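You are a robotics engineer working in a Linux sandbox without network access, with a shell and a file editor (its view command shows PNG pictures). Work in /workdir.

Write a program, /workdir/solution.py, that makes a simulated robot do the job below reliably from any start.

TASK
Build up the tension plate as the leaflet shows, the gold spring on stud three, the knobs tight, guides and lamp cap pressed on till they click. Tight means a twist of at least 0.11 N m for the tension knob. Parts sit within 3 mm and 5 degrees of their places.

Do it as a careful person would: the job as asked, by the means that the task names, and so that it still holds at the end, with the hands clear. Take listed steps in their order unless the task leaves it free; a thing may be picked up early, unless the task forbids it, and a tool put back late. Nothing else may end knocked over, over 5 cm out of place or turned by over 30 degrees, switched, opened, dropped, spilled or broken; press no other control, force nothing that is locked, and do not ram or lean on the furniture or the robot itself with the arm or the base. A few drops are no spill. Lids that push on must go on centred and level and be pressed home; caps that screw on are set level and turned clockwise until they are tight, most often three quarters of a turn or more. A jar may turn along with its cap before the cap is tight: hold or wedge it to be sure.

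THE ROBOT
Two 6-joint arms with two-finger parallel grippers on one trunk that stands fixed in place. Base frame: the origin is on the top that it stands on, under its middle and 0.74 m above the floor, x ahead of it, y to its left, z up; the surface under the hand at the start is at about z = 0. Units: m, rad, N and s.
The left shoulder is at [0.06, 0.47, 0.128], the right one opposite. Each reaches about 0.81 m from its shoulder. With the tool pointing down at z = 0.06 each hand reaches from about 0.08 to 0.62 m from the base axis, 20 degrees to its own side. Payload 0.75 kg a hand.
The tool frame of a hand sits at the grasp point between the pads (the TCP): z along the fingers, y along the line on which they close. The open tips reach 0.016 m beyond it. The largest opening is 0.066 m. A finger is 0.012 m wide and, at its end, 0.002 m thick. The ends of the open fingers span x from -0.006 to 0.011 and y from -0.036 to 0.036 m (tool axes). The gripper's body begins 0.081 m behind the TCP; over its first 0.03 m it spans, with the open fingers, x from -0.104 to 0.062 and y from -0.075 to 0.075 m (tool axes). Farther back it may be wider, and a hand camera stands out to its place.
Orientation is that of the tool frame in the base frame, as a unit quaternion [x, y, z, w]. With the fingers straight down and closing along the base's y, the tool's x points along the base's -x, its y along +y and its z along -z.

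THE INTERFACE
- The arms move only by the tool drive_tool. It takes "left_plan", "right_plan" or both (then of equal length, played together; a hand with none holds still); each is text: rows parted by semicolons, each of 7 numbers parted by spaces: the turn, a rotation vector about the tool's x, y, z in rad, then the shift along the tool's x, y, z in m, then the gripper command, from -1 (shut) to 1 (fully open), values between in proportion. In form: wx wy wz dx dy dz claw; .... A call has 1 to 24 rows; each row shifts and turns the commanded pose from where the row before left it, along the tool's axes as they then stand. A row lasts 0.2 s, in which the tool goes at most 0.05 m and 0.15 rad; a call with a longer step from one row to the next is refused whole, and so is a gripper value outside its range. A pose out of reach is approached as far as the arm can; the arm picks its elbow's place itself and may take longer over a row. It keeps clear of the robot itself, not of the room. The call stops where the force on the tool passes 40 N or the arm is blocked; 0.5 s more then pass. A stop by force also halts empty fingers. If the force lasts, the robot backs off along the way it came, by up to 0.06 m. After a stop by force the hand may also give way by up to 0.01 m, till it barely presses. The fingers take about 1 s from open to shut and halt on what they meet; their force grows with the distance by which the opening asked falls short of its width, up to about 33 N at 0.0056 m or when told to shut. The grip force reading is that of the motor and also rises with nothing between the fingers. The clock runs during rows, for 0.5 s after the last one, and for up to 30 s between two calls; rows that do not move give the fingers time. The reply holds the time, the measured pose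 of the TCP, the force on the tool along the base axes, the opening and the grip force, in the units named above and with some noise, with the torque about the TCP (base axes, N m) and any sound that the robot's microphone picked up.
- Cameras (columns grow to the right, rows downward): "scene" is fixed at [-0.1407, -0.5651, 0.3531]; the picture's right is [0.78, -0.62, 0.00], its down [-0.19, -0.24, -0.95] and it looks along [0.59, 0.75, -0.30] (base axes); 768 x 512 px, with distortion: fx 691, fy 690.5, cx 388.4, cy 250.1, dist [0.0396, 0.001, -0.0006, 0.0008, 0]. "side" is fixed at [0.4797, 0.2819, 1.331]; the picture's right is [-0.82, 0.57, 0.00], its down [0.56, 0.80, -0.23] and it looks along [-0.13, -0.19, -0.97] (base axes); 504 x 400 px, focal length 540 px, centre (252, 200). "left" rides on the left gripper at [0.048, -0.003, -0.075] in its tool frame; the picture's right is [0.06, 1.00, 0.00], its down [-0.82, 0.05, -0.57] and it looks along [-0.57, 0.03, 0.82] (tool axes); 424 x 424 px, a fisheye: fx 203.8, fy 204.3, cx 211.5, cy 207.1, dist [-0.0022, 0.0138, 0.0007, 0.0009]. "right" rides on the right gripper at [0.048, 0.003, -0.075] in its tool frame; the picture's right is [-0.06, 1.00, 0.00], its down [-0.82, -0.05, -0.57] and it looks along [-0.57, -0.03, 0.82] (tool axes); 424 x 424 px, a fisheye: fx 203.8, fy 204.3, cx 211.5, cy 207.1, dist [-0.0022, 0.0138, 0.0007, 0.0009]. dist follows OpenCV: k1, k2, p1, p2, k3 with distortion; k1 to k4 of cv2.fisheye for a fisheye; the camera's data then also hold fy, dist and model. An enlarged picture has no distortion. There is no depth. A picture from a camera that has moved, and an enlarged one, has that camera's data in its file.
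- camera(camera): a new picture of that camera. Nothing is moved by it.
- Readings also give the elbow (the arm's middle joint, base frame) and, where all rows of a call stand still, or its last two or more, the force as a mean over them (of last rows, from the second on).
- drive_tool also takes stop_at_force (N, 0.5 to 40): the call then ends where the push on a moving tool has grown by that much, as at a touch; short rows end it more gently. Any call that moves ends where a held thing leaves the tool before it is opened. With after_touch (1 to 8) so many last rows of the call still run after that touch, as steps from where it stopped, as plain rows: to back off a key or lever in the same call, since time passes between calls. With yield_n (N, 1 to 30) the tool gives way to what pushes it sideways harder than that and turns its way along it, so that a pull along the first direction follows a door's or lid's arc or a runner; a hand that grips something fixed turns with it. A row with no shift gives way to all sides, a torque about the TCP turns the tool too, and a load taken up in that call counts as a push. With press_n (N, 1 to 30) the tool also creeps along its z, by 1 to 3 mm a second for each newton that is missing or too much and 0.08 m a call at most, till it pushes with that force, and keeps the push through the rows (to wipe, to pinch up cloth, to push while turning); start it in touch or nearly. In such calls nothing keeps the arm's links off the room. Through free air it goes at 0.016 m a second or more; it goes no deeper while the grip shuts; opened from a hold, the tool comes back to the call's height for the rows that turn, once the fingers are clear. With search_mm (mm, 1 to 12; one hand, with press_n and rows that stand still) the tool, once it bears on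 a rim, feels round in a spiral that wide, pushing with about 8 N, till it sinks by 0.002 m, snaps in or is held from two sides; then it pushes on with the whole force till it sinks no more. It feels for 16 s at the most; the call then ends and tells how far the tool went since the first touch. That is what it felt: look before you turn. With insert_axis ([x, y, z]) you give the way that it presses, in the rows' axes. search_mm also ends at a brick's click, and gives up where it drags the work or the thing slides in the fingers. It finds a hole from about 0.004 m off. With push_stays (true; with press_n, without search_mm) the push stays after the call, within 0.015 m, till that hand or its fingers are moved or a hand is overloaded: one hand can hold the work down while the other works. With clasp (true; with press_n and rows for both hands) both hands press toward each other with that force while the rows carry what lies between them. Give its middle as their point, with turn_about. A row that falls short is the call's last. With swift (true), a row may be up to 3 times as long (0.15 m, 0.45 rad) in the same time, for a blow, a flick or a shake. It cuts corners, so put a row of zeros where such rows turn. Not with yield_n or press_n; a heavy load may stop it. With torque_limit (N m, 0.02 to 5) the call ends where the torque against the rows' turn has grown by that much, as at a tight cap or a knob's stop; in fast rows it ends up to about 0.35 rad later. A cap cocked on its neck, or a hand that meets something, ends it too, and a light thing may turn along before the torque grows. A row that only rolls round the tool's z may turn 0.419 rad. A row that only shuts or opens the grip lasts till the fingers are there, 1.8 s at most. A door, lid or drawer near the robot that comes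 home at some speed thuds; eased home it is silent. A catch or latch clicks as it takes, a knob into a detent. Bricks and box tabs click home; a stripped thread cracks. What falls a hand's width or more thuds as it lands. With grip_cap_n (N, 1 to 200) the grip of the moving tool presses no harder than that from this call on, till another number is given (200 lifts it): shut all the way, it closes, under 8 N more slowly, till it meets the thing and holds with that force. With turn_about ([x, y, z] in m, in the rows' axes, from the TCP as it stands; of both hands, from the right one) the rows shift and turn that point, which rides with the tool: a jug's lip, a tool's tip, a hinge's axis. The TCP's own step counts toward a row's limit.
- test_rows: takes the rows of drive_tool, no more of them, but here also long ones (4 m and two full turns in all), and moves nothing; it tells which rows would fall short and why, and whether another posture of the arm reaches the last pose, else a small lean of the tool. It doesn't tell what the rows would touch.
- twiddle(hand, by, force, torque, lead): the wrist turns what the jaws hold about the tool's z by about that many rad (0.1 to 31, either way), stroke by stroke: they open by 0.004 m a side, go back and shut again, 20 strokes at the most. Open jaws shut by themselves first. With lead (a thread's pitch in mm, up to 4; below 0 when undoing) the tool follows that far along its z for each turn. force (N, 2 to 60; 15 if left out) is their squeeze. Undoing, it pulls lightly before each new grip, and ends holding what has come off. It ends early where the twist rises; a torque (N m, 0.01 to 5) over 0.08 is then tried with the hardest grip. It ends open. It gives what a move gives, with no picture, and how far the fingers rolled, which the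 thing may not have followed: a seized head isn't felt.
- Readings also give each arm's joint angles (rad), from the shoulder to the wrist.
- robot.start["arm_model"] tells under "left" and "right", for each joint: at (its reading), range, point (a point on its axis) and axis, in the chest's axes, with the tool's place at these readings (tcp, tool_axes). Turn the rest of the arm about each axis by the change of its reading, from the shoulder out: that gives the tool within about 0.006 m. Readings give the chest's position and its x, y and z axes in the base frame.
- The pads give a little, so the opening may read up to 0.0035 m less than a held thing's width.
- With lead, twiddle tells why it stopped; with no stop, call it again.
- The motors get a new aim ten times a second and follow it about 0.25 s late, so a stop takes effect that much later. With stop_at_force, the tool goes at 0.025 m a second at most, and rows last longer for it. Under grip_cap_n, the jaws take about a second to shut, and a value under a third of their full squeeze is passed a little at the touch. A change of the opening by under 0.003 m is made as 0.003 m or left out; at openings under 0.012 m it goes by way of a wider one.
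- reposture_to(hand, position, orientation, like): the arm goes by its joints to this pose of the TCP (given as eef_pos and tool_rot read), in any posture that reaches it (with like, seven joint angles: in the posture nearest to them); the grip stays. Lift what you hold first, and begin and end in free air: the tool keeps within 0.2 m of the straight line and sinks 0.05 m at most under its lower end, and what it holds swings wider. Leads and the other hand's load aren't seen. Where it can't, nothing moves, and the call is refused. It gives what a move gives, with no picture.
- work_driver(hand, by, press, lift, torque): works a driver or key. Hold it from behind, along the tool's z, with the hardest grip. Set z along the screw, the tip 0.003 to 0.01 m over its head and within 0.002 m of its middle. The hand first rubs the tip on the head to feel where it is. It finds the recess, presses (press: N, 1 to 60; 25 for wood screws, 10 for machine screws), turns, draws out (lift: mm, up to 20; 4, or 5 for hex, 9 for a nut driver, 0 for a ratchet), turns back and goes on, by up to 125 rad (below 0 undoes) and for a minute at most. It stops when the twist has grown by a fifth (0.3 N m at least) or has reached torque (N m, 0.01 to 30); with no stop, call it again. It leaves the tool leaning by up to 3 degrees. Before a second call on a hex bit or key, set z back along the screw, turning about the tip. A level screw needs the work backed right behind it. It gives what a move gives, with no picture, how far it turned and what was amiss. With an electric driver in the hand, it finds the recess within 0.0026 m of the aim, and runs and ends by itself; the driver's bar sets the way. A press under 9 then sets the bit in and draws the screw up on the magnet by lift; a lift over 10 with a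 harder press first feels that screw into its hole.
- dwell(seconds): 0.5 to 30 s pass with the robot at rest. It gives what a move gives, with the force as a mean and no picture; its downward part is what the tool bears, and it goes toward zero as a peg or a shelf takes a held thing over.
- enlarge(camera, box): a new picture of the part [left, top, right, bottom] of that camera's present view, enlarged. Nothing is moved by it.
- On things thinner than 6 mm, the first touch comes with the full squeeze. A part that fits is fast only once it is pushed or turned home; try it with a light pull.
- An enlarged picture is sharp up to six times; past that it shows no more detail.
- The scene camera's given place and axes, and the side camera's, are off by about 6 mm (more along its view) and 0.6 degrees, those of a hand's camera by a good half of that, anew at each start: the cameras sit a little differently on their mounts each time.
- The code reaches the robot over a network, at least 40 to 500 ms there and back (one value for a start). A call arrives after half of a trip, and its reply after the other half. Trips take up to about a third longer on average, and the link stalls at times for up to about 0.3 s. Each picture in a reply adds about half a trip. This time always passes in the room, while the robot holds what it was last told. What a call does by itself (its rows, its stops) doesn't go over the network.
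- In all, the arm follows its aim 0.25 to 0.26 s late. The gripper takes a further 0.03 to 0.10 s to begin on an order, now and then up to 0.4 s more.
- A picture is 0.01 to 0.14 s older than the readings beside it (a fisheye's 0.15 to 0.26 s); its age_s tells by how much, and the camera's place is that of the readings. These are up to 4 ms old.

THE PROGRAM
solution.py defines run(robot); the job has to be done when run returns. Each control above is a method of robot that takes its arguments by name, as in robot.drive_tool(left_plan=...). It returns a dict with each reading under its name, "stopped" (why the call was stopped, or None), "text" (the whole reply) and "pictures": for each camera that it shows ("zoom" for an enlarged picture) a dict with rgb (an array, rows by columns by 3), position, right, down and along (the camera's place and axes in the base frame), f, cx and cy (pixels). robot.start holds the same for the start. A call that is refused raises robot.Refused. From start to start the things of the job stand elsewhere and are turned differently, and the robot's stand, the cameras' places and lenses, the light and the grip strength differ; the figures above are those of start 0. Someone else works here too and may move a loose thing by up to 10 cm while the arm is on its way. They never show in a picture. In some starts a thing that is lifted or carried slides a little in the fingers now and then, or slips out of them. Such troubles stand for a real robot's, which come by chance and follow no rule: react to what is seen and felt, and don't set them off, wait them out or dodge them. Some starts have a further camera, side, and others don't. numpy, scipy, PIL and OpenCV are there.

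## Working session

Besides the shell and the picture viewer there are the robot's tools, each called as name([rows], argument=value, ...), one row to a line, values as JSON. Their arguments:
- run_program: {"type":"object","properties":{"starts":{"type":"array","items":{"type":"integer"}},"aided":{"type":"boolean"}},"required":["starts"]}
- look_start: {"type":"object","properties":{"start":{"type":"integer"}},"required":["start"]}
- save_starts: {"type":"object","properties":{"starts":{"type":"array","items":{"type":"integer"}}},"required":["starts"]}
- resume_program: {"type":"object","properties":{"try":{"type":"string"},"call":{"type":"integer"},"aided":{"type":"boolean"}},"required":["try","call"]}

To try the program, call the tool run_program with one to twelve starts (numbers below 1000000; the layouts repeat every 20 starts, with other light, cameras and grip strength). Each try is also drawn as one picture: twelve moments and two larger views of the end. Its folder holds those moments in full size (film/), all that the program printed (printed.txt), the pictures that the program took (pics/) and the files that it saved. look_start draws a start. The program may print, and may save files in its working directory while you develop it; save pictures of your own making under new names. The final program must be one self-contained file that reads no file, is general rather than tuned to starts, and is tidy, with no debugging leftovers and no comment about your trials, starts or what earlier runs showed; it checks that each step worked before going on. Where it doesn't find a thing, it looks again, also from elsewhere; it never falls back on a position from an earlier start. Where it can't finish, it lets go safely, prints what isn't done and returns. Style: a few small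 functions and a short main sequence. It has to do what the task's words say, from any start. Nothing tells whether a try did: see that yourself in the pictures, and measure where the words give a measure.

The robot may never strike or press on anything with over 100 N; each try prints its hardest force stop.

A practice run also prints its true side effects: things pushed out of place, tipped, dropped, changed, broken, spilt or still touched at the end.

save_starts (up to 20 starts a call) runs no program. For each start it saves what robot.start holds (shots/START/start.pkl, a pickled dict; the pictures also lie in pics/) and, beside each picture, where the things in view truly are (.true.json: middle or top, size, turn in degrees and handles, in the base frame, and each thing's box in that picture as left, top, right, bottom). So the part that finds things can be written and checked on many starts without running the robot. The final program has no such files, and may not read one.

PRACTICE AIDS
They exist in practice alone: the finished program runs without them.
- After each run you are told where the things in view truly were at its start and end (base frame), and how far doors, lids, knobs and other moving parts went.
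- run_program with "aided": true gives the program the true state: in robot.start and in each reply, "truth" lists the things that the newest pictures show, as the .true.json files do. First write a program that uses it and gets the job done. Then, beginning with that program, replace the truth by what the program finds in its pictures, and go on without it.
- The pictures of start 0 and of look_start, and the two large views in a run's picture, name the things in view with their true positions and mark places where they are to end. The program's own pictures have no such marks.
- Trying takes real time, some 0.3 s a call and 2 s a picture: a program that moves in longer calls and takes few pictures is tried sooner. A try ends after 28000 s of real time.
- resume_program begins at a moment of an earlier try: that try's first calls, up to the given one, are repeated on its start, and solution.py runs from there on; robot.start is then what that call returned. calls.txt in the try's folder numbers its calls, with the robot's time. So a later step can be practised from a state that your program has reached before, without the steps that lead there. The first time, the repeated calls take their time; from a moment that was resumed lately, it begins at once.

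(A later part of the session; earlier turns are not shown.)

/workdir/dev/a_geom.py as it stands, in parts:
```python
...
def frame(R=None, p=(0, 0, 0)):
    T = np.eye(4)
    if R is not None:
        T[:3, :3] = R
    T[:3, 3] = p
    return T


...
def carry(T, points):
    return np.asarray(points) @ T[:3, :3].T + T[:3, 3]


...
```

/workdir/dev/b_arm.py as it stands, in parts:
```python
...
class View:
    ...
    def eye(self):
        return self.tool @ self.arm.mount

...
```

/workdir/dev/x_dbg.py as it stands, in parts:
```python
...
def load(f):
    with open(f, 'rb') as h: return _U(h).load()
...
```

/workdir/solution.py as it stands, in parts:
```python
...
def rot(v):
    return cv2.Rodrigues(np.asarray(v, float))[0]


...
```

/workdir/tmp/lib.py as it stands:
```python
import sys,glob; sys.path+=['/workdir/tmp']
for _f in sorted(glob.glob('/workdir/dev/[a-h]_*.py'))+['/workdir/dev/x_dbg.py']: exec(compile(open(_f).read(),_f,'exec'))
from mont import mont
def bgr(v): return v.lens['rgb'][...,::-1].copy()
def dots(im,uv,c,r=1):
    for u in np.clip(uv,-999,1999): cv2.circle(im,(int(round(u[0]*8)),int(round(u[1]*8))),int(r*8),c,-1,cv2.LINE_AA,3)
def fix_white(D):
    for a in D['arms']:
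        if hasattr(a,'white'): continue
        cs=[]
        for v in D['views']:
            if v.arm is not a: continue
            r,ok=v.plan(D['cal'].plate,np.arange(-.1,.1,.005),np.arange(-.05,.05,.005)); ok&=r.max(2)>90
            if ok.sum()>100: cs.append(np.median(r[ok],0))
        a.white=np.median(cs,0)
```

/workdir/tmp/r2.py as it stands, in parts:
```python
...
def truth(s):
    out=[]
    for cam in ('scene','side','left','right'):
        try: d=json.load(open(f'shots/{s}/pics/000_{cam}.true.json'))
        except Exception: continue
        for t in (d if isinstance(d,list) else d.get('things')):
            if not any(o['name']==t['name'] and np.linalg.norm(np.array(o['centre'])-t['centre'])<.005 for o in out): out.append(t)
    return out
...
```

View /workdir/start0/pics/000_scene.png

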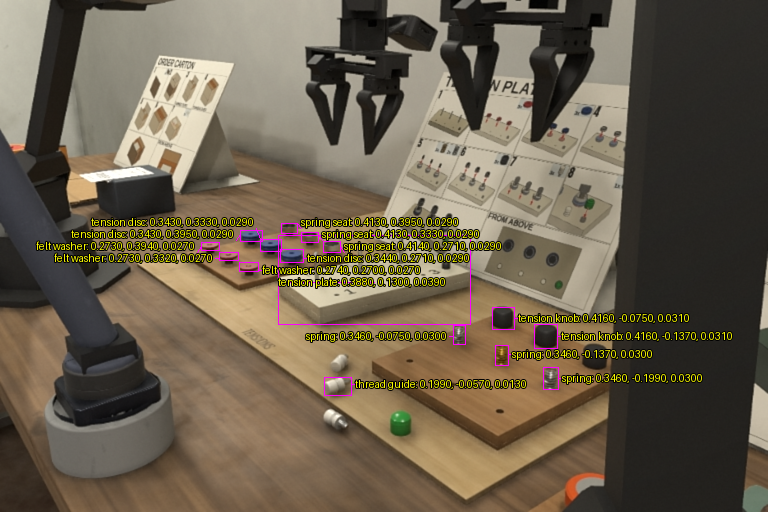

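View /workdir/start0/pics/000_side.png

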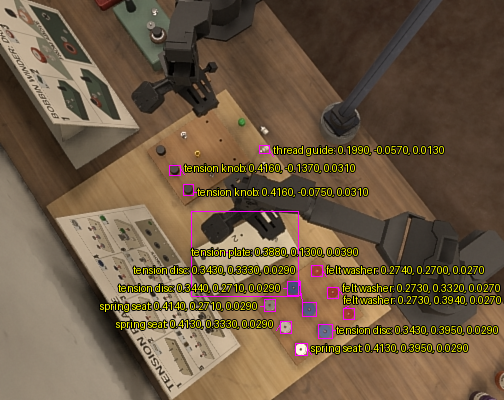

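```bash
cd /workdir; cat dev/exp4.py dev/exp5.py dev/exp6.py dev/exp7.py dev/exp8.py dev/y_exp.py; cat tmp/r2.py; cat tmp/p6.py; cat tmp/mont.py
```

```text
def run(robot):
    robot=Counting(robot); t0=time.process_time()
    arms=[Arm(robot,'left'),Arm(robot,'right')]; D=dict(arms=arms,views=[],close=[])
    try:
        for a in arms: a.park()
        for a in arms[::-1]:
            D['views']+=sweep(a); print('mount',measure_mount(a),gap(a.given_mount,a.mount)[:3]*1e3)
            if a is arms[1]: a.park()
        plate=find_plate(D['views']); print(plate,time.process_time()-t0)
        cal=D['cal']=Calibration(arms,plate)
        for a in arms:
            cal.extend(a); a.park()
            print(np.degrees(a.offset),cal.x[6:12]*1e3,cal.x[18:24]*1e3,cal.plate[:3,3]*1e3,np.degrees(rotvec(cal.plate[:3,:3])),np.linalg.norm(cal.misses(cal.x),axis=1),time.process_time()-t0)
        save(D,f'state{robot.n}.pkl')
        T=robot.start['truth']; print([t for t in T if t['name']=='tension plate'])
        pl=[t for t in T if t['name']=='tension plate'][0]
        off=cal.plate[:3,3]-pl['centre']; off[2]=0
        for a in arms:
            for t in T:
                p=np.array(t['centre'])+off
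                if t is pl or min(arms,key=lambda a:flat_distance(p,a.shoulder)) is not a: continue
                a.travel(hanging([p[0],p[1],t['foot_top_z'][0]+.05],np.random.uniform(-1,1)*(p[0]<.45)),.09)
                box=p+np.array([[x,y,0] for x in(-.025,.025) for y in(-.025,.025)])
                D['close'].append((t,p,a.look(box)))
            a.park()
    finally:
        save(D,'data.pkl'); pickle.dump(robot.log,open('log.pkl','wb'))
def lower(arm,point,goal,heights,gain=.7,**kw):
    out=[]
    for h in heights:
        miss=goal+UP*h/1000-carry(arm.pose,point); miss[2]=min(miss[2],0)
        if h==0 and miss[2]>-.0004: break
        st=arm.shift(miss*[gain,gain,1],rows=2,**kw); out.append((carry(arm.pose,point)-goal)*1e3)
        if st: print('stopped',st); break
    print('   lower',' '.join(f'({x:.1f} {y:.1f} {z:.1f})' for x,y,z in out))
def run(robot):
    robot=Counting(robot); D=load('/workdir/runs/013_start19/state82.pkl'); fix_white(D)
    for a in D['arms']: a.robot=robot
    a=D['arms'][0]; plate=D['cal'].plate; D['multi']=[]; D['hand']=[]; D['plate']=[]
    F=sorted([f for v in D['views'] for f in spot_parts(v)],key=lambda f:f[2])
    rng=np.random.default_rng(0); level=0
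    try:
        for kind,z0,seat in [(WASHER,.025,0),(DISC,.025,.004),(SEAT,.025,.012),(SPRING,.021,.0135),(KNOB,.021,.04),(CAP,.006,0),(GUIDE,0,0)]:
            C=[f for f in F if f[0] is kind and f[2]<.62 and .15<f[1][0]<.53]
            p=min(C,key=lambda f:flat_distance(f[1],a.shoulder)+f[2]*.05)[1]; p[2]=z0+kind.height/2
            a.set_jaws(.066)
            for k in range(6):
                # look from several sides
                for _ in range(3000):
                    T=turned(hanging(p,rng.uniform(-3,3)),np.r_[rng.normal(0,.4,2),0],p); T=nudge(T,[-.015,0,-.085,0,0,0])
                    slant=angle(p-(T@a.mount)[:3,3],-UP)
                    if a.posture(T) is not None and room_around(T)>.01 and T[2,3]>.095 and slant>min(.16*k,.8-_*.0003): break
                else: continue
                a.travel(T); D['multi'].append((kind.name,p.copy(),a.look(box(p,.017))))
            if kind is GUIDE: break
            a.travel(hanging([p[0],p[1],z0+.06])); v=a.look(box(p,.02))
            T,_,sh=place_part(v,kind,p,[UP]); e=v.eye[:3,3]; m=carry(T,kind.middle); m=e+(m-e)*(p[2]-e[2])/(m[2]-e[2])
            print(kind.name,p*1e3,m*1e3,sh)
            tips=np.r_[m[:2],z0+kind.hold]
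            a.set_jaws(2*kind.radius+.014)
            a.move(raised(hanging(tips)@frame(p=-GRIP),.016)); lower(a,GRIP,tips,[10,6,3,1,0,0,0]); say(a,'at')
            D['hand'].append((kind.name,'before',a.look(box(carry(a.pose,GRIP),.02))))
            a.set_jaws(0,kind.force); say(a,'shut')
            held=inv(a.pose)@np.r_[m[:2],z0,1]; print('held',held[:3]*1e3); held=held[:3]; held[1]=0
            D['hand'].append((kind.name,'shut',a.look(box(carry(a.pose,GRIP),.02))))
            a.shift(UP*.03,rows=4); say(a,'up'); a.travel(raised(a.pose,SAFE-a.pose[2,3]))
            D['hand'].append((kind.name,'up',a.look(box(carry(a.pose,GRIP),.018))))
            site=STUDS[2] if kind is not CAP else LAMP; top=STUD_HEIGHT if kind is not CAP else .010
            yaw=np.arctan2(plate[1,0],plate[0,0])+np.pi/2
            G=lambda h:frame(plate[:3,:3]@rot(UP*np.pi/2)@DOWN,carry(plate,site+UP*h))@frame(p=-held)
            a.travel(G(top+.016)); v=a.look(); T,Cv,sides=fit_plate(v,plate,spread((.005,.005,.001),(.003,.003,.03)),(6,4,3,2,1.5,1.5))
            print('plate',gap(plate,v.eye@T)*1e3,sides,np.sqrt(np.diag(Cv))*1e3); D['plate'].append(v); plate=v.eye@T
            D['hand'].append((kind.name,'over',a.look(box(carry(a.pose,GRIP),.018))))
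            lower(a,held,carry(plate,site+UP*top),[11,8,6,4,2,1]); say(a,'gate')
            D['hand'].append((kind.name,'gate',a.look(box(carry(a.pose,GRIP),.025))))
            if kind is KNOB:
                lower(a,held,carry(plate,site+UP*top),[-1,-3,-5],stop_at_force=6); say(a,'knob on')
                D['hand'].append((kind.name,'on',a.look(box(carry(a.pose,GRIP),.025))))
                save(D,f'state{robot.n}.pkl')
                for k in range(3):
                    r=robot.twiddle(hand='left',by=12,force=20,torque=.14,lead=1); a.note(r); say(a,'twiddle'); a.claw=a.reading('opening')/.033-1
                    D['hand'].append((kind.name,'tw',a.look(box(carry(a.pose,GRIP),.025))))
            elif kind is CAP:
                lower(a,held,carry(plate,site),[8,6,4,2,0,0,0],stop_at_force=15); say(a,'cap on')
                a.drive([],hold=12,press_n=28); say(a,'press')
            else:
                rest=max(seat+.0008,.001-kind.hold)
                lower(a,held,carry(plate,site+UP*rest),[(top-rest)*1000-2,(top-rest)*1000-5,18,12,6,3,1,0,0],stop_at_force=10); say(a,'down')
            a.set_jaws(2*kind.radius+.01); say(a,'open'); a.shift(UP*.045,rows=5)
            D['hand'].append((kind.name,'after',a.look(box(carry(plate,site+UP*.02),.025))))
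    finally:
        save(D,'data.pkl'); pickle.dump(robot.log,open('log.pkl','wb'))
def lower(arm,point,goal,heights,gain=.7,**kw):
    out=[]
    for h in heights:
        miss=goal+UP*h/1000-carry(arm.pose,point); miss[2]=min(miss[2],0)
        if h==0 and miss[2]>-.0004: break
        st=arm.shift(miss*[gain,gain,1],rows=2,**kw); out.append((carry(arm.pose,point)-goal)*1e3)
        if st: print('stopped',st); break
    print('   lower',' '.join(f'({x:.1f} {y:.1f} {z:.1f})' for x,y,z in out))
def roll(a,by,step=.4,sink=0,hold=2,**kw):
    n=int(abs(by)/step)+1
    return a.drive([np.r_[0,0,by/n,0,0,sink/n]]*n,hold,**kw)
def knob(a,p,tag):
    v=a.look(box(p,.022)); T,C,sh=place_part(v,KNOB,p,[UP],.005); T,C,sh=fit_part(v,KNOB,T,spread(.003,(.03,.03,1e-4)),(.6,.4,.3,.3))
    print(tag,'knob foot',T[:3,3]*1e3,'tilt',np.degrees(T[:2,2]),round(sh,2),'in hand',(inv(a.pose)@T)[:3,3]*1e3,[ (t['centre'],t['yaw']) for t in a.robot.log[-1][3].get('truth',[]) if 'knob' in t['name'] or 'plate' in t['name']])
    return T
def mom(a,tag): print('  ',tag,'q6 %.2f'%a.read[5],'tcp',a.pose[:3,3]*1e3,'M',a.reading('moment'),'F',a.reading('ft_force'),a.reading('opening'),(a.reply['stopped'] or '')[:90],[l for l in a.reply['text'].split('\n') if not l.startswith(('left','right','chest','t:','stopped','truth'))])
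def run(robot):
    robot=Counting(robot); D=load('/workdir/runs/014_start19/state267.pkl')
    for a in D['arms']: a.robot=robot
    a=D['arms'][0]; plate=D['cal'].plate
    T=knob(a,carry(a.pose,[.005,0,.008]),'start'); mom(a,'start')
    a.set_jaws(.036); mom(a,'open')
    T=knob(a,carry(T,KNOB.middle),'free'); a.shift(UP*.025,rows=3)
    for k in range(9):
        yaw0=np.arctan2(*a.pose[1::-1,0])
        roll(a,a.read[5]-2.8)
        goal=T[:3,3]+UP*.006
        if k==0 or flat_distance(carry(a.pose,[0,0,.016]),goal)>.0012 or abs(carry(a.pose,GRIP)[2]-goal[2])>.003:
            if k: a.shift(UP*.015,rows=2)
            lower(a,np.array([0,0,.016]),goal,[12,8,5,3,1,0,0])
        a.set_jaws(0,12); mom(a,'shut')
        for j in range(4):
            st=roll(a,1.35,.3,.0002,torque_limit=.12); mom(a,'rolled')
            if st: break
        if st:
            save(D,f'state{robot.n}.pkl')
            for lim in (.12,.12):
                st=roll(a,.6,.05,torque_limit=lim); mom(a,'more')
        a.set_jaws(.036); mom(a,'open')
        T=knob(a,carry(T,KNOB.middle),f'stroke {k}')
        if st: break
    a.shift(UP*.03,rows=3); v=a.look(); T,Cv,sides=fit_plate(v,plate); print('plate moved',gap(plate,v.eye@T)*1e3)
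    pickle.dump(robot.log,open('log.pkl','wb'))

def tr(a,names):
    r=a.robot.camera(camera='scene'); r2=a.robot.camera(camera='left'); return [(t['centre'],t['yaw']) for t in r2['truth'] if any(n in t['name'] for n in names) and abs(t['centre'][1]-.15)<.06]
def run(robot):
    robot=Counting(robot); D=load('/workdir/runs/015_start19/state117.pkl')
    for a in D['arms']: a.robot=robot
    a=D['arms'][0]; plate=D['cal'].plate
    a.set_jaws(0,200); mom(a,'shut'); print(tr(a,['knob','plate']))
    for k in range(26):
        roll(a,.02,hold=3,); mom(a,'step'); print('      ',tr(a,['knob','plate']),a.reading('grasp_force'))
    a.set_jaws(.036); mom(a,'open');print('      ',tr(a,['knob','plate']))
def cycle(a,ru,fix,rows,hold):
    aim=a.read+a.lead
    qs=[aim,aim-ru/2+fix/2,aim-ru+fix,aim-ru+fix]+[aim+fix-ru*t for t in rows]
    P=[a.fk(q) for q in qs]
    return a.drive([np.roll(gap(x,y),3) for x,y in zip(P,P[1:])],hold)
def run(robot):
    robot=Counting(robot); D=load('/workdir/runs/013_start19/state82.pkl'); fix_white(D)
    for a in D['arms']: a.robot=robot
    rng=np.random.default_rng(1); a=D['arms'][0]
    for d in (.40,.52,.575):
        az=.8; r=np.sqrt(d*d-(.11+.216-.128)**2)
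        p=a.shoulder*[1,1,0]+[r*np.cos(az),-a.sign*r*np.sin(az),.11]
        T=hanging(p,rng.uniform(-1.5,1.5))@frame(p=-GRIP)
        ru=a.run_up(T,-UP*.022)*[1,1,1,1.4,1,0]; a.move(raised(T,.04),T)
        for name,rows,hold in (('fast',(.5,0),2),('mid',(.75,.5,.25,0),2),('ease',(.6,.3,.12,.03,0),2),('slow',np.linspace(.9,0,10),2)):
            out=[]
            for k in range(7):
                F,J=a.fk(a.q,True); miss=p-carry(F,GRIP)
                fix=np.zeros(6) if k>1 else np.linalg.solve(J,np.r_[miss,0,0,0])
                cycle(a,ru,fix,rows,hold); out.append((carry(a.pose,GRIP)-p)*1e3@rot(-UP*az))
            out=np.array(out); print(d,name,' '.join('(%.1f %.1f %.1f)'%tuple(m) for m in out),'sd',out[1:].std(0))
    pickle.dump(robot.log,open('log.pkl','wb'))
def lower(arm,point,goal,heights,gain=.7,**kw):
    out=[]
    for h in heights:
        miss=goal+UP*h/1000-carry(arm.pose,point); miss[2]=min(miss[2],0)
        if h==0 and miss[2]>-.0004: break
        st=arm.shift(miss*[gain,gain,1],rows=2,**kw); out.append((carry(arm.pose,point)-goal)*1e3)
        if st: print('stopped',st); break
    print('   lower',' '.join(f'({x:.1f} {y:.1f} {z:.1f})' for x,y,z in out))
def roll(a,by,step=.4,sink=0,hold=2,**kw):
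    n=int(abs(by)/step)+1
    return a.drive([np.r_[0,0,by/n,0,0,sink/n]]*n,hold,**kw)
def knob(a,p,tag):
    v=a.look(box(p,.022)); T,C,sh=place_part(v,KNOB,p,[UP],.005); T,C,sh=fit_part(v,KNOB,T,spread(.003,(.03,.03,1e-4)),(.6,.4,.3,.3))
    print(tag,'knob foot',T[:3,3]*1e3,'tilt',np.degrees(T[:2,2]),round(sh,2),'in hand',(inv(a.pose)@T)[:3,3]*1e3,[ (t['centre'],t['yaw']) for t in a.robot.log[-1][3].get('truth',[]) if 'knob' in t['name'] or 'plate' in t['name']])
    return T
def mom(a,tag): print('  ',tag,'q6 %.2f'%a.read[5],'tcp',a.pose[:3,3]*1e3,'M',a.reading('moment'),'F',a.reading('ft_force'),a.reading('opening'),(a.reply['stopped'] or '')[:90],[l for l in a.reply['text'].split('\n') if not l.startswith(('left','right','chest','t:','stopped','truth'))])
exec(open('tmp/lib.py').read())
import json
def truth(s):
    out=[]
    for cam in ('scene','side','left','right'):
        try: d=json.load(open(f'shots/{s}/pics/000_{cam}.true.json'))
        except Exception: continue
        for t in (d if isinstance(d,list) else d.get('things')):
            if not any(o['name']==t['name'] and np.linalg.norm(np.array(o['centre'])-t['centre'])<.005 for o in out): out.append(t)
    return out
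def d(p,sg,z,lean=0):
    r=np.hypot(p[0]-.06,p[1]-.47*sg); return np.hypot(r-.216*np.sin(lean),z+.216*np.cos(lean)-.128)
def need(p,sg,z,lim=.565):
    for l in range(0,60):
        if d(p,sg,z,np.radians(l))<=lim: return l
    return 99
if __name__=='__main__':
  for s in range(20):
    st=pickle.load(open(f'shots/{s}/start.pkl','rb')); sh=np.array(st['arm_model']['left']['point'][1])+st['chest position']
    T=truth(s); P=[t for t in T if 'plate' in t['name']][0]; M=frame(rot(UP*np.radians(P['yaw'])),P['centre'])
    f=lambda p,z:'%3d/%3d'%(d(p,1,z)*1e3,d(p,-1,z)*1e3)
    g=lambda n:' '.join('%d/%d'%(need(t['centre'],1,.03),need(t['centre'],-1,.03)) for t in T if n in t['name'])
    print(s,P['centre'][:2],P['yaw'],'studs',*[f(p,.083) for p in carry(M,STUDS)],'| holes',*[f(p,.055) for p in carry(M,HOLES)],'| lamp',f(carry(M,LAMP),.05))
    print('      seat',g('seat'),'| spr',' '.join('%d/%d'%(need(t['centre'],1,.03),need(t['centre'],-1,.03)) for t in T if t['name']=='spring'),'| knob',g('knob'),'| guide',g('guide'),'| cap',g('cap'))
exec(open('tmp/lib.py').read())
import time
D=load('runs/014_start19/data.pkl'); KN={k.name:k for k in (WASHER,DISC,SEAT,SPRING,GOLD,KNOB,GUIDE,CAP)}
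for name in dict.fromkeys(n for n,p,v in D['multi']):
    V=[(p,v) for n,p,v in D['multi'] if n==name]; K=KN[name]
    for i,j in ((0,1),(1,2),(2,3),(0,3),(3,4)):
        vs=[V[i][1],V[j][1]]; p=V[0][0]
        if np.linalg.norm(vs[0].eye[:3,3]-vs[1].eye[:3,3])<.06: continue
        t0=time.time(); S=[[f for f in spot_parts(v,p,.06) if flat_distance(f[1],p)<.03] for v in vs]
        if not all(S): print(name,i,j,'no blob'); continue
        c=crossing(vs,[s[0][1] for s in S])
        T,sh=match_part(vs,K,[resting(K,c,a) for a in attitudes(K)],np.array([.004,.004,.008]))
        alt=[round(match_part(vs,K,[resting(K,c,a) for a in A],np.array([.004,.004,.008]))[1],2) for A in ([UP],[-UP],attitudes(GUIDE)[1:])]
        print(name,i,j,[s[0][0].name for s in S],c*1e3,T[:3,3]*1e3,T[:3,2],round(sh,2),np.array(alt),round(time.time()-t0,1))
import sys, cv2, numpy as np
def mont(files, out, cols=2, scale=1.0, labels=None):
    ims=[]
    for i,f in enumerate(files):
        im=cv2.imread(f) if isinstance(f,str) else f
        if im is None: continue
        if scale!=1: im=cv2.resize(im,None,fx=scale,fy=scale,interpolation=cv2.INTER_AREA if scale<1 else cv2.INTER_CUBIC)
        im=im.copy()
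        lab = labels[i] if labels else (f[-28:] if isinstance(f,str) else str(i))
        cv2.putText(im,str(lab),(4,14),cv2.FONT_HERSHEY_SIMPLEX,0.45,(0,255,255),1)
        ims.append(im)
    h=max(i.shape[0] for i in ims); w=max(i.shape[1] for i in ims)
    rows=(len(ims)+cols-1)//cols
    M=np.zeros((rows*h,cols*w,3),np.uint8)
    for k,im in enumerate(ims):
        M[k//cols*h:k//cols*h+im.shape[0],k%cols*w:k%cols*w+im.shape[1]]=im
    cv2.imwrite(out,M)
if __name__=='__main__':
    mont(sys.argv[4:],sys.argv[1],int(sys.argv[2]),float(sys.argv[3]))
```

```bash
cd /workdir; python3 tmp/r2.py; python3 - <<'E'
exec(open('tmp/r2.py').read().split("if __name__")[0])
for s in range(20):
    T=truth(s); out=[]
    for n in ('washer','seat','spring','knob','guide','cap','board'):
        P=np.array([t['centre'] for t in T if (t['name']==n if n=='spring' else n in t['name'])])
        if len(P): out.append(f"{n} x{P[:,0].min():.2f}..{P[:,0].max():.2f} y{P[:,1].min():.2f}..{P[:,1].max():.2f}")
    print(s,' | '.join(out))
print(truth(0)[0])
E
```

```text
0 [0.388, 0.13] -6.0 studs 437/696 482/716 532/742 | holes 465/639 508/661 555/689 | lamp 584/712
      seat 0/99 0/99 0/99 | spr 50/0 17/0 32/0 | knob 26/0 42/0 | guide 0/0 | cap 
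1 [0.383, 0.142] -176.0 studs 553/741 511/704 473/671 | holes 511/778 464/742 423/711 | lamp 401/689
      seat 0/99 0/99 0/99 | spr 55/0 21/0 36/0 | knob 30/0 46/0 | guide 0/0 | cap 
2 [0.326, 0.01] -87.0 studs 502/647 556/593 612/542 | holes 467/616 524/559 583/504 | lamp 622/471
      seat 0/99 0/99 0/54 | spr 99/0 39/0 99/0 | knob 48/0 99/0 | guide 50/0 | cap 
3 [0.202, 0.036] 176.0 studs 534/556 507/538 487/527 | holes 482/598 451/581 429/571 | lamp 421/563
      seat 0/99 0/99 0/49 | spr 99/0 41/0 99/0 | knob 51/0 99/0 | guide 25/0 | cap 
4 [0.355, 0.126] -5.0 studs 423/680 464/698 511/723 | holes 453/622 492/643 536/669 | lamp 563/691
      seat 0/99 0/99 0/99 | spr 52/0 19/0 34/0 | knob 28/0 44/0 | guide 99/0 | cap 
5 [0.39, 0.201] 78.0 studs 483/689 449/751 423/814 | holes 516/697 484/759 460/821 | lamp 444/859
      seat 0/99 0/99 0/99 | spr 25/0 0/6 10/0 | knob 7/16 20/3 | guide 0/26 | cap 
6 [0.374, 0.139] 112.0 studs 551/645 491/685 434/729 | holes 560/681 502/719 446/761 | lamp 408/786
      seat 0/99 0/99 0/99 | spr 37/0 7/0 22/0 | knob 17/5 31/0 | guide 0/32 | cap 
7 [0.396, 0.079] 179.0 studs 607/693 563/657 524/625 | holes 565/730 517/695 475/666 | lamp 452/645
      seat 0/99 0/99 0/99 | spr 42/0 12/0 26/0 | knob 22/0 36/0 | guide 99/0 | cap 
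8 [0.378, 0.013] 72.0 studs 618/526 576/587 538/649 | holes 649/535 609/594 574/655 | lamp 550/693
      seat 0/99 0/99 0/99 | spr 99/0 37/0 57/0 | knob 47/0 99/0 | guide 99/0 | cap 
9 [0.305, 0.107] -21.0 studs 403/669 451/666 503/671 | holes 426/610 472/607 522/612 | lamp 553/621
      seat 0/99 0/99 0/99 | spr 44/0 12/0 27/0 | knob 22/0 36/0 | guide 99/0 | cap 
10 [0.296, 0.009] 168.0 studs 607/568 565/547 529/533 | holes 563/608 518/589 478/576 | lamp 457/567
      seat 0/99 0/99 0/49 | spr 99/0 41/0 99/0 | knob 52/0 99/0 | guide 30/0 | cap 
11 [0.345, 0.2] -90.0 studs 397/824 433/765 475/707 | holes 345/801 386/739 432/679 | lamp 465/642
      seat 0/99 0/99 0/99 | spr 23/0 0/7 9/0 | knob 6/17 19/5 | guide 0/99 | cap 
12 [0.321, 0.142] 9.0 studs 407/665 432/695 466/730 | holes 444/612 467/644 498/681 | lamp 517/709
      seat 0/99 0/99 0/99 | spr 51/0 18/0 33/0 | knob 26/0 42/0 | guide 9/45 | cap 
13 [0.337, 0.054] -91.0 studs 481/692 529/635 580/579 | holes 439/665 491/605 546/547 | lamp 582/511
      seat 0/99 0/99 0/99 | spr 99/0 27/0 44/0 | knob 37/0 56/0 | guide 99/0 | cap 
14 [0.345, 0.1] -90.0 studs 454/735 499/678 548/622 | holes 409/708 458/648 512/590 | lamp 547/554
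      seat 0/99 0/99 0/99 | spr 51/0 18/0 33/0 | knob 27/0 43/0 | guide 0/59 | cap 
15 [0.341, 0.105] -90.0 studs 448/738 493/680 542/624 | holes 403/711 452/651 505/593 | lamp 541/557
      seat 0/99 0/99 0/99 | spr 48/0 16/0 31/0 | knob 26/0 41/0 | guide 99/0 | cap 
16 [0.18, 0.161] 4.0 studs 344/667 354/678 376/696 | holes 381/608 390/621 409/640 | lamp 422/658
      seat 0/99 0/99 0/99 | spr 25/0 0/4 10/0 | knob 6/15 20/2 | guide 8/44 | cap 
17 [0.336, 0.221] -18.0 studs 339/779 392/780 449/786 | holes 352/721 403/721 458/728 | lamp 492/738
      seat 0/99 0/99 0/99 | spr 26/0 0/3 12/0 | knob 9/13 22/1 | guide 0/99 | cap 
18 [0.329, 0.216] -90.0 studs 377/833 412/773 454/714 | holes 325/811 365/749 411/688 | lamp 444/650
      seat 0/99 0/99 0/99 | spr 17/0 0/9 3/0 | knob 0/18 13/5 | guide 0/36 | cap 
19 [0.367, 0.161] -174.0 studs 529/751 488/713 452/680 | holes 485/788 440/752 400/721 | lamp 380/698
      seat 0/99 0/99 0/99 | spr 21/0 0/10 7/0 | knob 4/20 17/7 | guide 0/99 | cap 
0 washer x0.27..0.27 y0.27..0.39 | seat x0.41..0.41 y0.27..0.40 | spring x0.35..0.35 y-0.20..-0.07 | knob x0.42..0.42 y-0.14..-0.07 | guide x0.20..0.20 y-0.06..-0.06
1 washer x0.29..0.29 y0.26..0.39 | seat x0.43..0.43 y0.26..0.38 | spring x0.35..0.35 y-0.21..-0.09 | knob x0.42..0.42 y-0.15..-0.09 | guide x0.21..0.21 y0.02..0.02
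2 washer x0.25..0.26 y0.18..0.30 | seat x0.39..0.40 y0.19..0.31 | spring x0.35..0.35 y-0.29..-0.16 | knob x0.42..0.42 y-0.22..-0.16 | guide x0.17..0.17 y-0.25..-0.25
3 washer x0.25..0.26 y0.17..0.29 | seat x0.39..0.40 y0.17..0.30 | spring x0.34..0.34 y-0.30..-0.17 | knob x0.41..0.41 y-0.23..-0.17 | guide x0.20..0.20 y-0.16..-0.16
4 washer x0.28..0.28 y0.26..0.39 | seat x0.42..0.42 y0.26..0.39 | spring x0.34..0.34 y-0.21..-0.08 | knob x0.41..0.41 y-0.15..-0.09 | guide x0.50..0.50 y-0.18..-0.18
5 washer x0.28..0.28 y0.37..0.49 | seat x0.42..0.42 y0.37..0.49 | spring x0.35..0.35 y-0.10..0.02 | knob x0.42..0.42 y-0.04..0.02 | guide x0.17..0.17 y0.17..0.17
6 washer x0.28..0.28 y0.32..0.44 | seat x0.42..0.42 y0.32..0.44 | spring x0.35..0.35 y-0.15..-0.03 | knob x0.42..0.42 y-0.09..-0.03 | guide x0.19..0.19 y0.19..0.19
7 washer x0.28..0.29 y0.29..0.42 | seat x0.42..0.43 y0.29..0.41 | spring x0.34..0.34 y-0.18..-0.06 | knob x0.41..0.41 y-0.12..-0.06 | guide x0.50..0.50 y-0.14..-0.14
8 washer x0.28..0.28 y0.19..0.32 | seat x0.42..0.42 y0.19..0.32 | spring x0.35..0.35 y-0.28..-0.15 | knob x0.42..0.42 y-0.21..-0.15 | guide x0.24..0.24 y-0.34..-0.34
9 washer x0.27..0.27 y0.29..0.41 | seat x0.41..0.41 y0.29..0.41 | spring x0.34..0.34 y-0.18..-0.06 | knob x0.41..0.41 y-0.12..-0.06 | guide x0.49..0.49 y-0.19..-0.19
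10 washer x0.26..0.26 y0.17..0.29 | seat x0.40..0.40 y0.17..0.29 | spring x0.34..0.34 y-0.30..-0.18 | knob x0.41..0.41 y-0.24..-0.17 | guide x0.35..0.35 y-0.12..-0.12
11 washer x0.28..0.28 y0.37..0.50 | seat x0.42..0.42 y0.37..0.50 | spring x0.35..0.35 y-0.10..0.03 | knob x0.42..0.42 y-0.04..0.03 | guide x0.50..0.50 y0.18..0.18
12 washer x0.26..0.27 y0.27..0.39 | seat x0.40..0.41 y0.28..0.40 | spring x0.35..0.36 y-0.20..-0.07 | knob x0.42..0.43 y-0.13..-0.07 | guide x0.50..0.50 y0.09..0.09
13 washer x0.28..0.28 y0.23..0.35 | seat x0.42..0.42 y0.23..0.35 | spring x0.34..0.34 y-0.24..-0.12 | knob x0.41..0.41 y-0.18..-0.12 | guide x0.48..0.48 y-0.28..-0.28
14 washer x0.28..0.28 y0.27..0.40 | seat x0.42..0.42 y0.27..0.40 | spring x0.35..0.35 y-0.20..-0.07 | knob x0.42..0.42 y-0.14..-0.07 | guide x0.50..0.50 y0.14..0.14
15 washer x0.28..0.28 y0.28..0.40 | seat x0.42..0.42 y0.28..0.40 | spring x0.35..0.35 y-0.19..-0.07 | knob x0.42..0.42 y-0.13..-0.07 | guide x0.29..0.29 y-0.25..-0.25
16 washer x0.26..0.27 y0.36..0.49 | seat x0.40..0.41 y0.37..0.49 | spring x0.35..0.35 y-0.11..0.02 | knob x0.42..0.42 y-0.04..0.02 | guide x0.50..0.50 y0.09..0.09
17 washer x0.28..0.29 y0.36..0.48 | seat x0.42..0.43 y0.36..0.48 | spring x0.35..0.35 y-0.11..0.01 | knob x0.42..0.42 y-0.05..0.01 | guide x0.49..0.49 y0.18..0.18
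18 washer x0.27..0.27 y0.39..0.51 | seat x0.41..0.41 y0.39..0.51 | spring x0.34..0.34 y-0.08..0.04 | knob x0.41..0.41 y-0.02..0.04 | guide x0.42..0.42 y0.11..0.11
19 washer x0.29..0.29 y0.39..0.51 | seat x0.43..0.43 y0.38..0.51 | spring x0.36..0.36 y-0.09..0.04 | knob x0.43..0.43 y-0.02..0.04 | guide x0.52..0.52 y0.22..0.22
{'name': 'tension plate', 'centre': [0.388, 0.13, 0.039], 'size': [0.23, 0.12, 0.066], 'yaw': -6.0, 'tilt': 0, 'foot_top_z': [0.006, 0.072], 'box': [278, 235, 470, 324]}
```

```bash
cd /workdir; python3 - <<'E'
exec(open('tmp/lib.py').read())
np.set_printoptions(precision=4)
D=load('runs/013_start19/state82.pkl')
for a in D['arms']:
    print(a.home,a.limits.T,np.degrees(a.offset))
    # zero posture geometry
    T=np.eye(4)
    for axis,point,turn in zip(a.axes,a.points,-a.home):
        print('  ',T[:3,:3]@axis,carry(T,point)); R=rot(axis*turn); T=T@frame(R,point-R@point)
    print(T@a.home_tool); print(a.mount)
print(D['cal'].plate)
print(D['arms'][0].robot.start.keys())
E
cat runs/014_start19/printed.txt | cut -c1-260 | head -70
```

```text
[0.725  0.1948 1.335  0.0003 1.6347 0.7217] [[-3.0543 -1.8151  0.0349 -3.0543 -1.8326 -3.0543]
 [ 3.0543  1.2217  3.1067  3.0543  2.1991  3.0543]] [-0.7511 -0.0115 -0.2011  2.6307 -2.1829  2.0689]
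   [ 0.  0. -1.] [0.06 0.47 0.08]
   [0.0001 1.     0.    ] [0.06  0.47  0.128]
   [0.0001 1.     0.    ] [0.1195 0.47   0.428 ]
   [ 0.0002 -0.0001 -1.    ] [0.1194 0.47   0.628 ]
   [ 0.0001  1.     -0.    ] [0.1194 0.47   0.728 ]
   [ 0.0002  0.     -1.    ] [0.1194 0.47   0.8327]
[[ 1.      0.0008 -0.001   0.1192]
 [-0.0008  1.      0.      0.47  ]
 [ 0.001  -0.      1.      0.9277]
 [ 0.      0.      0.      1.    ]]
[[ 0.062  -0.8134 -0.5784  0.0379]
 [ 0.9981  0.0495  0.0373 -0.0011]
 [-0.0017 -0.5796  0.8149 -0.0673]
 [ 0.      0.      0.      1.    ]]
[0.9299 0.4253 0.9184 0.0016 1.8213 0.9269] [[-3.0543 -1.8151  0.0349 -3.0543 -1.8326 -3.0543]
 [ 3.0543  1.2217  3.1067  3.0543  2.1991  3.0543]] [-1.4061  0.0644  0.088   2.6678 -1.1289 -7.184 ]
   [0. 0. 1.] [ 0.06 -0.47  0.08]
   [0.0001 1.     0.    ] [ 0.06  -0.47   0.128]
   [0.0001 1.     0.    ] [ 0.1195 -0.47    0.428 ]
   [0.     0.0001 1.    ] [ 0.1195 -0.47    0.6281]
   [0. 1. 0.] [ 0.1195 -0.4699  0.728 ]
   [-0.0001 -0.      1.    ] [ 0.1195 -0.47    0.8328]
[[ 1.     -0.0006 -0.0009  0.1193]
 [ 0.0006  1.     -0.     -0.47  ]
 [ 0.0009  0.      1.      0.9278]
 [ 0.      0.      0.      1.    ]]
[[-0.0559 -0.8164 -0.5748  0.0423]
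 [ 0.9984 -0.0464 -0.0311  0.0055]
 [-0.0013 -0.5756  0.8177 -0.0708]
 [ 0.      0.      0.      1.    ]]
[[-0.9948  0.1019  0.0005  0.3747]
 [-0.1019 -0.9948  0.0002  0.1595]
 [ 0.0005  0.0002  1.      0.0304]
 [ 0.      0.      0.      1.    ]]
dict_keys(['stopped', 'text', 't', 'left_eef_pos', 'left_tool_rot', 'left_ft_force', 'left_moment', 'left_opening', 'left_grasp_force', 'left_joint angles', 'left_elbow', 'right_eef_pos', 'right_tool_rot', 'right_ft_force', 'right_moment', 'right_opening', 'right_grasp_force', 'right_joint angles', 'right_elbow', 'chest position', 'chest axes', 'truth', 'pictures', 'arm_model'])
felt washer [299.37 444.2   27.  ] [297.9  445.25  27.  ] 0.41935483870967744
   lower (0.1 -0.9 9.2) (0.1 0.1 5.6) (0.7 0.0 3.7) (0.5 0.2 0.8) (-0.4 0.4 -0.1)
at 320.0 tips [297.5  445.67  23.93] F [1.0, -0.2, 0.7] open 0.0399 grip 0.0 None []
shut 323.7 tips [296.67 445.76  23.22] F [0.1, -0.2, 4.7] open 0.0254 grip 10.3 None []
held [ 2.18 -0.51 14.22]
up 326.0 tips [290.49 446.71  47.38] F [0.3, 0.6, -1.6] open 0.0254 grip 9.3 None []
plate [-0.11 -0.21 -0.2  -1.05  3.06  0.09] [0.84 0.84 0.11 0.73] [0.16 0.08 0.19 2.36 1.95 1.  ]
   lower (1.6 1.1 9.6) (0.6 0.0 8.1) (0.8 -0.3 6.4) (0.5 -0.2 3.9) (0.4 -0.1 2.0) (0.0 0.2 0.6)
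gate 343.0 tips [322.74 137.73  70.92] F [0.3, 0.0, 1.3] open 0.0251 grip 9.6 None []
   lower (-0.1 0.2 38.2) (-0.2 -0.7 34.6) (-0.1 -0.2 18.3) (0.1 -0.4 12.5) (-0.1 -0.0 6.1) (0.1 -0.0 3.7) (-0.1 0.0 0.3)
down 353.7 tips [322.71 137.62  30.57] F [0.6, 0.1, 1.5] open 0.0251 grip 9.9 None []
open 356.1 tips [325.21 137.97  30.81] F [2.4, -0.8, 4.7] open 0.0356 grip 0.1 None []
tension disc [367.36 444.08  29.  ] [364.17 445.47  29.  ] 0.7033898305084746
   lower (0.4 -0.8 9.3) (-0.5 -0.3 5.8) (0.2 -0.4 3.4) (0.1 0.0 0.6) (-0.2 0.1 0.4) (-0.5 0.8 -0.8)
at 429.2 tips [363.63 446.31  23.73] F [-0.6, 0.0, 1.3] open 0.0459 grip 0.0 None []
shut 433.0 tips [364.23 446.83  23.46] F [0.3, -1.7, 4.8] open 0.03 grip 13.1 None []
held [ 3.46 -1.36 14.46]
up 435.2 tips [357.04 446.66  46.16] F [0.2, -0.1, -2.1] open 0.03 grip 12.7 None []
plate [-0.22 -0.06  0.1  -0.19  0.18  0.12] [0.8  0.86 0.04 0.78] [0.18 0.09 0.2  2.29 2.21 1.08]
   lower (2.1 0.7 10.2) (1.0 0.7 7.2) (-0.9 0.9 5.7) (-0.6 0.5 4.2) (-0.2 -0.2 3.2) (-0.8 -0.2 0.4)
gate 451.8 tips [322.27 136.15  71.  ] F [-0.2, -0.8, 1.5] open 0.03 grip 12.2 None []
   lower (-0.2 -0.6 35.7) (0.5 -1.3 32.1) (-0.1 0.1 17.8) (0.4 -0.3 12.0) (-0.2 0.4 6.9) (0.7 -0.4 2.4) (0.1 -0.4 0.5) (-0.1 0.2 -0.7)
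down 463.7 tips [323.01 136.62  32.67] F [0.1, -1.0, 0.9] open 0.03 grip 12.9 None []
open 466.2 tips [322.78 136.84  32.26] F [-0.1, -0.9, 0.2] open 0.0419 grip 0.0 None []
spring seat [440.61 443.83  29.  ] [431.13 446.74  29.  ] 0.4421052631578947
   lower (-0.8 0.2 9.3) (0.1 0.1 6.2) (0.3 0.2 3.2) (0.5 0.3 1.0) (0.2 0.2 -0.2)
at 546.0 tips [431.31 446.96  26.28] F [1.2, 0.9, 1.9] open 0.0399 grip 0.0 None []
shut 549.7 tips [431.05 447.4   24.78] F [1.5, -0.6, 2.6] open 0.0244 grip 12.6 None []
held [ 3.33 -0.66 15.78]
up 552.0 tips [424.46 447.66  45.36] F [0.4, 0.0, -1.8] open 0.0244 grip 12.5 None []
plate [ 0.18  0.09 -0.42 -0.65  0.46 -0.03] [0.82 0.89 0.11 0.78] [0.18 0.09 0.2  2.32 2.26 0.97]
   lower (2.5 1.2 11.5) (0.9 -0.5 7.1) (0.7 -0.2 5.7) (0.0 0.8 3.6) (-0.4 0.1 2.9) (0.2 -0.8 1.4)
gate 567.9 tips [322.97 135.46  72.89] F [0.3, 0.1, 1.6] open 0.0244 grip 12.5 None []
   lower (-0.5 -0.2 27.0) (0.2 -0.6 24.9) (0.3 -0.4 19.1) (0.5 -0.6 12.0) (0.3 -0.7 6.2) (0.4 -0.7 3.2) (0.4 -0.7 0.8) (0.4 -0.7 0.5) (0.4 -0.7 0.3)
down 581.2 tips [323.32 135.66  42.54] F [2.5, -2.2, 10.0] open 0.0244 grip 12.5 None []
open 583.6 tips [321.11 139.68  39.07] F [-0.2, -0.5, 1.1] open 0.0356 grip 0.0 None []
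silver spring [368.92  34.59  30.  ] [367.5   37.48  30.  ] 0.5344827586206896
   lower (0.5 0.4 5.7) (0.5 0.6 5.5) (1.1 -0.1 5.1) (1.5 -0.3 2.9) (0.9 0.6 -0.1)
at 650.8 tips [368.41  38.08  29.86] F [-0.3, 0.6, 0.1] open 0.0271 grip 0.0 None []
shut 654.6 tips [367.35  39.17  27.09] F [-0.4, 1.1, 1.9] open 0.0119 grip 10.3 None []
held [ 3.26 -1.71 22.09]
up 657.1 tips [364.75  43.18  40.47] F [0.4, -0.4, -1.1] open 0.0119 grip 10.0 None []
plate [ 0.04 -0.1   0.3   0.13  0.38  0.02] [0.81 0.97 0.32 0.76] [0.19 0.09 0.23 2.38 2.59 1.02]
   lower (-0.0 -1.1 11.7) (-0.4 -0.3 8.4) (0.3 0.3 5.7) (0.1 0.4 4.4) (0.4 0.6 2.0) (0.1 0.9 0.7)
gate 674.2 tips [322.72 137.44  78.73] F [0.7, -0.6, 0.0] open 0.0119 grip 10.3 None []
   lower (0.3 0.6 25.6) (1.1 -0.1 23.6) (1.4 -0.4 17.5) (1.1 0.4 11.7) (0.3 0.8 5.7) (0.3 0.9 2.8) (0.8 0.1 1.5) (0.0 -0.5 -0.3)
down 686.0 tips [322.76 136.07  49.99] F [-0.3, -0.9, 1.2] open 0.0119 grip 10.7 None []
open 688.5 tips [325.03 136.07  50.31] F [1.6, -0.2, 4.5] open 0.0228 grip 0.1 None []
tension knob [441.42  34.09  30.5 ] [436.7   39.77  30.5 ] 0.5
   lower (-0.0 1.4 4.2) (0.1 1.4 5.6) (1.0 0.3 7.6) (2.9 -1.6 6.1) (1.3 0.7 -5.2)
at 759.0 tips [437.96  40.49  21.85] F [2.3, -4.0, -0.6] open 0.038 grip 0.1 None []
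shut 762.4 tips [437.75  40.58  21.95] F [2.0, -1.8, 0.7] open 0.0221 grip 17.9 None []
held [ 4.45 -0.82 16.95]
up 764.7 tips [434.86  43.22  41.75] F [-0.1, -1.1, -1.0] open 0.0221 grip 17.9 None []
plate [ 0.19 -0.12 -0.26  0.13 -0.33 -0.33] [0.8  0.95 0.23 0.78] [0.2  0.09 0.22 2.32 2.69 1.01]
   lower (2.3 -0.3 10.7) (0.9 -0.0 7.8) (-0.3 1.2 4.8) (-1.4 0.6 4.8) (-1.1 0.1 1.4) (-1.0 -0.1 0.2)
gate 782.2 tips [321.63 135.31  72.83] F [-0.3, 2.2, 0.4] open 0.0221 grip 18.1 None []
stopped stopped in row 3 (left hand): the force on the tool changed by as much as was asked; the commanded pose now lies on the row's line, as far along as the tool got
   lower (-0.6 -0.8 -0.7) (0.0 -1.8 -1.1) (0.8 -1.2 -3.9)
knob on 787.5 tips [323.45 134.24  68.79] F [0.3, -0.4, 2.7] open 0.0221 grip 17.7 stopped in row 3 (left hand): the force on the tool changed by as much as was asked; the commanded pose now lies on the row's line, as far along as the tool got ["stopped in row
twiddle 837.9 tips [320.12 140.82  54.35] F [0.2, -1.4, 0.3] open 0.0353 grip 0.0 None ['fingers rolled: 12.008', 'strokes: 6']
twiddle 887.2 tips [317.89 140.36  50.38] F [0.0, 0.2, 0.5] open 0.0327 grip 0.0 None ['fingers rolled: 12.008', 'strokes: 5']
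twiddle 928.1 tips [317.8  136.66  51.37] F [-2.1, 0.6, 2.5] open 0.0205 grip 19.2 the grip shut on nothing ['fingers rolled: 6.458', 'strokes: 3', 'stopped: the grip shut on nothing']
open 931.1 tips [318.05 136.39  50.25] F [-1.4, 1.9, 1.2] open 0.0343 grip 0.0 None []
lamp cap [212.72 227.55  16.  ] [212.89 227.87  16.  ] 0.47435897435897434
   lower (0.7 -0.3 9.4) (0.7 -0.3 5.9) (0.1 1.1 3.1) (-0.0 0.7 0.0)
at 984.5 tips [212.88 228.62  11.03] F [-0.3, 0.0, 1.4] open 0.033 grip 0.1 None []
shut 987.9 tips [212.69 228.69  10.87] F [-0.8, 0.5, 3.6] open 0.0182 grip 18.5 None []
held [ 3.21 -0.81 20.87]
up 990.1 tips [209.6  234.14  32.64] F [-0.5, 0.4, -1.6] open 0.0182 grip 18.2 None []
```

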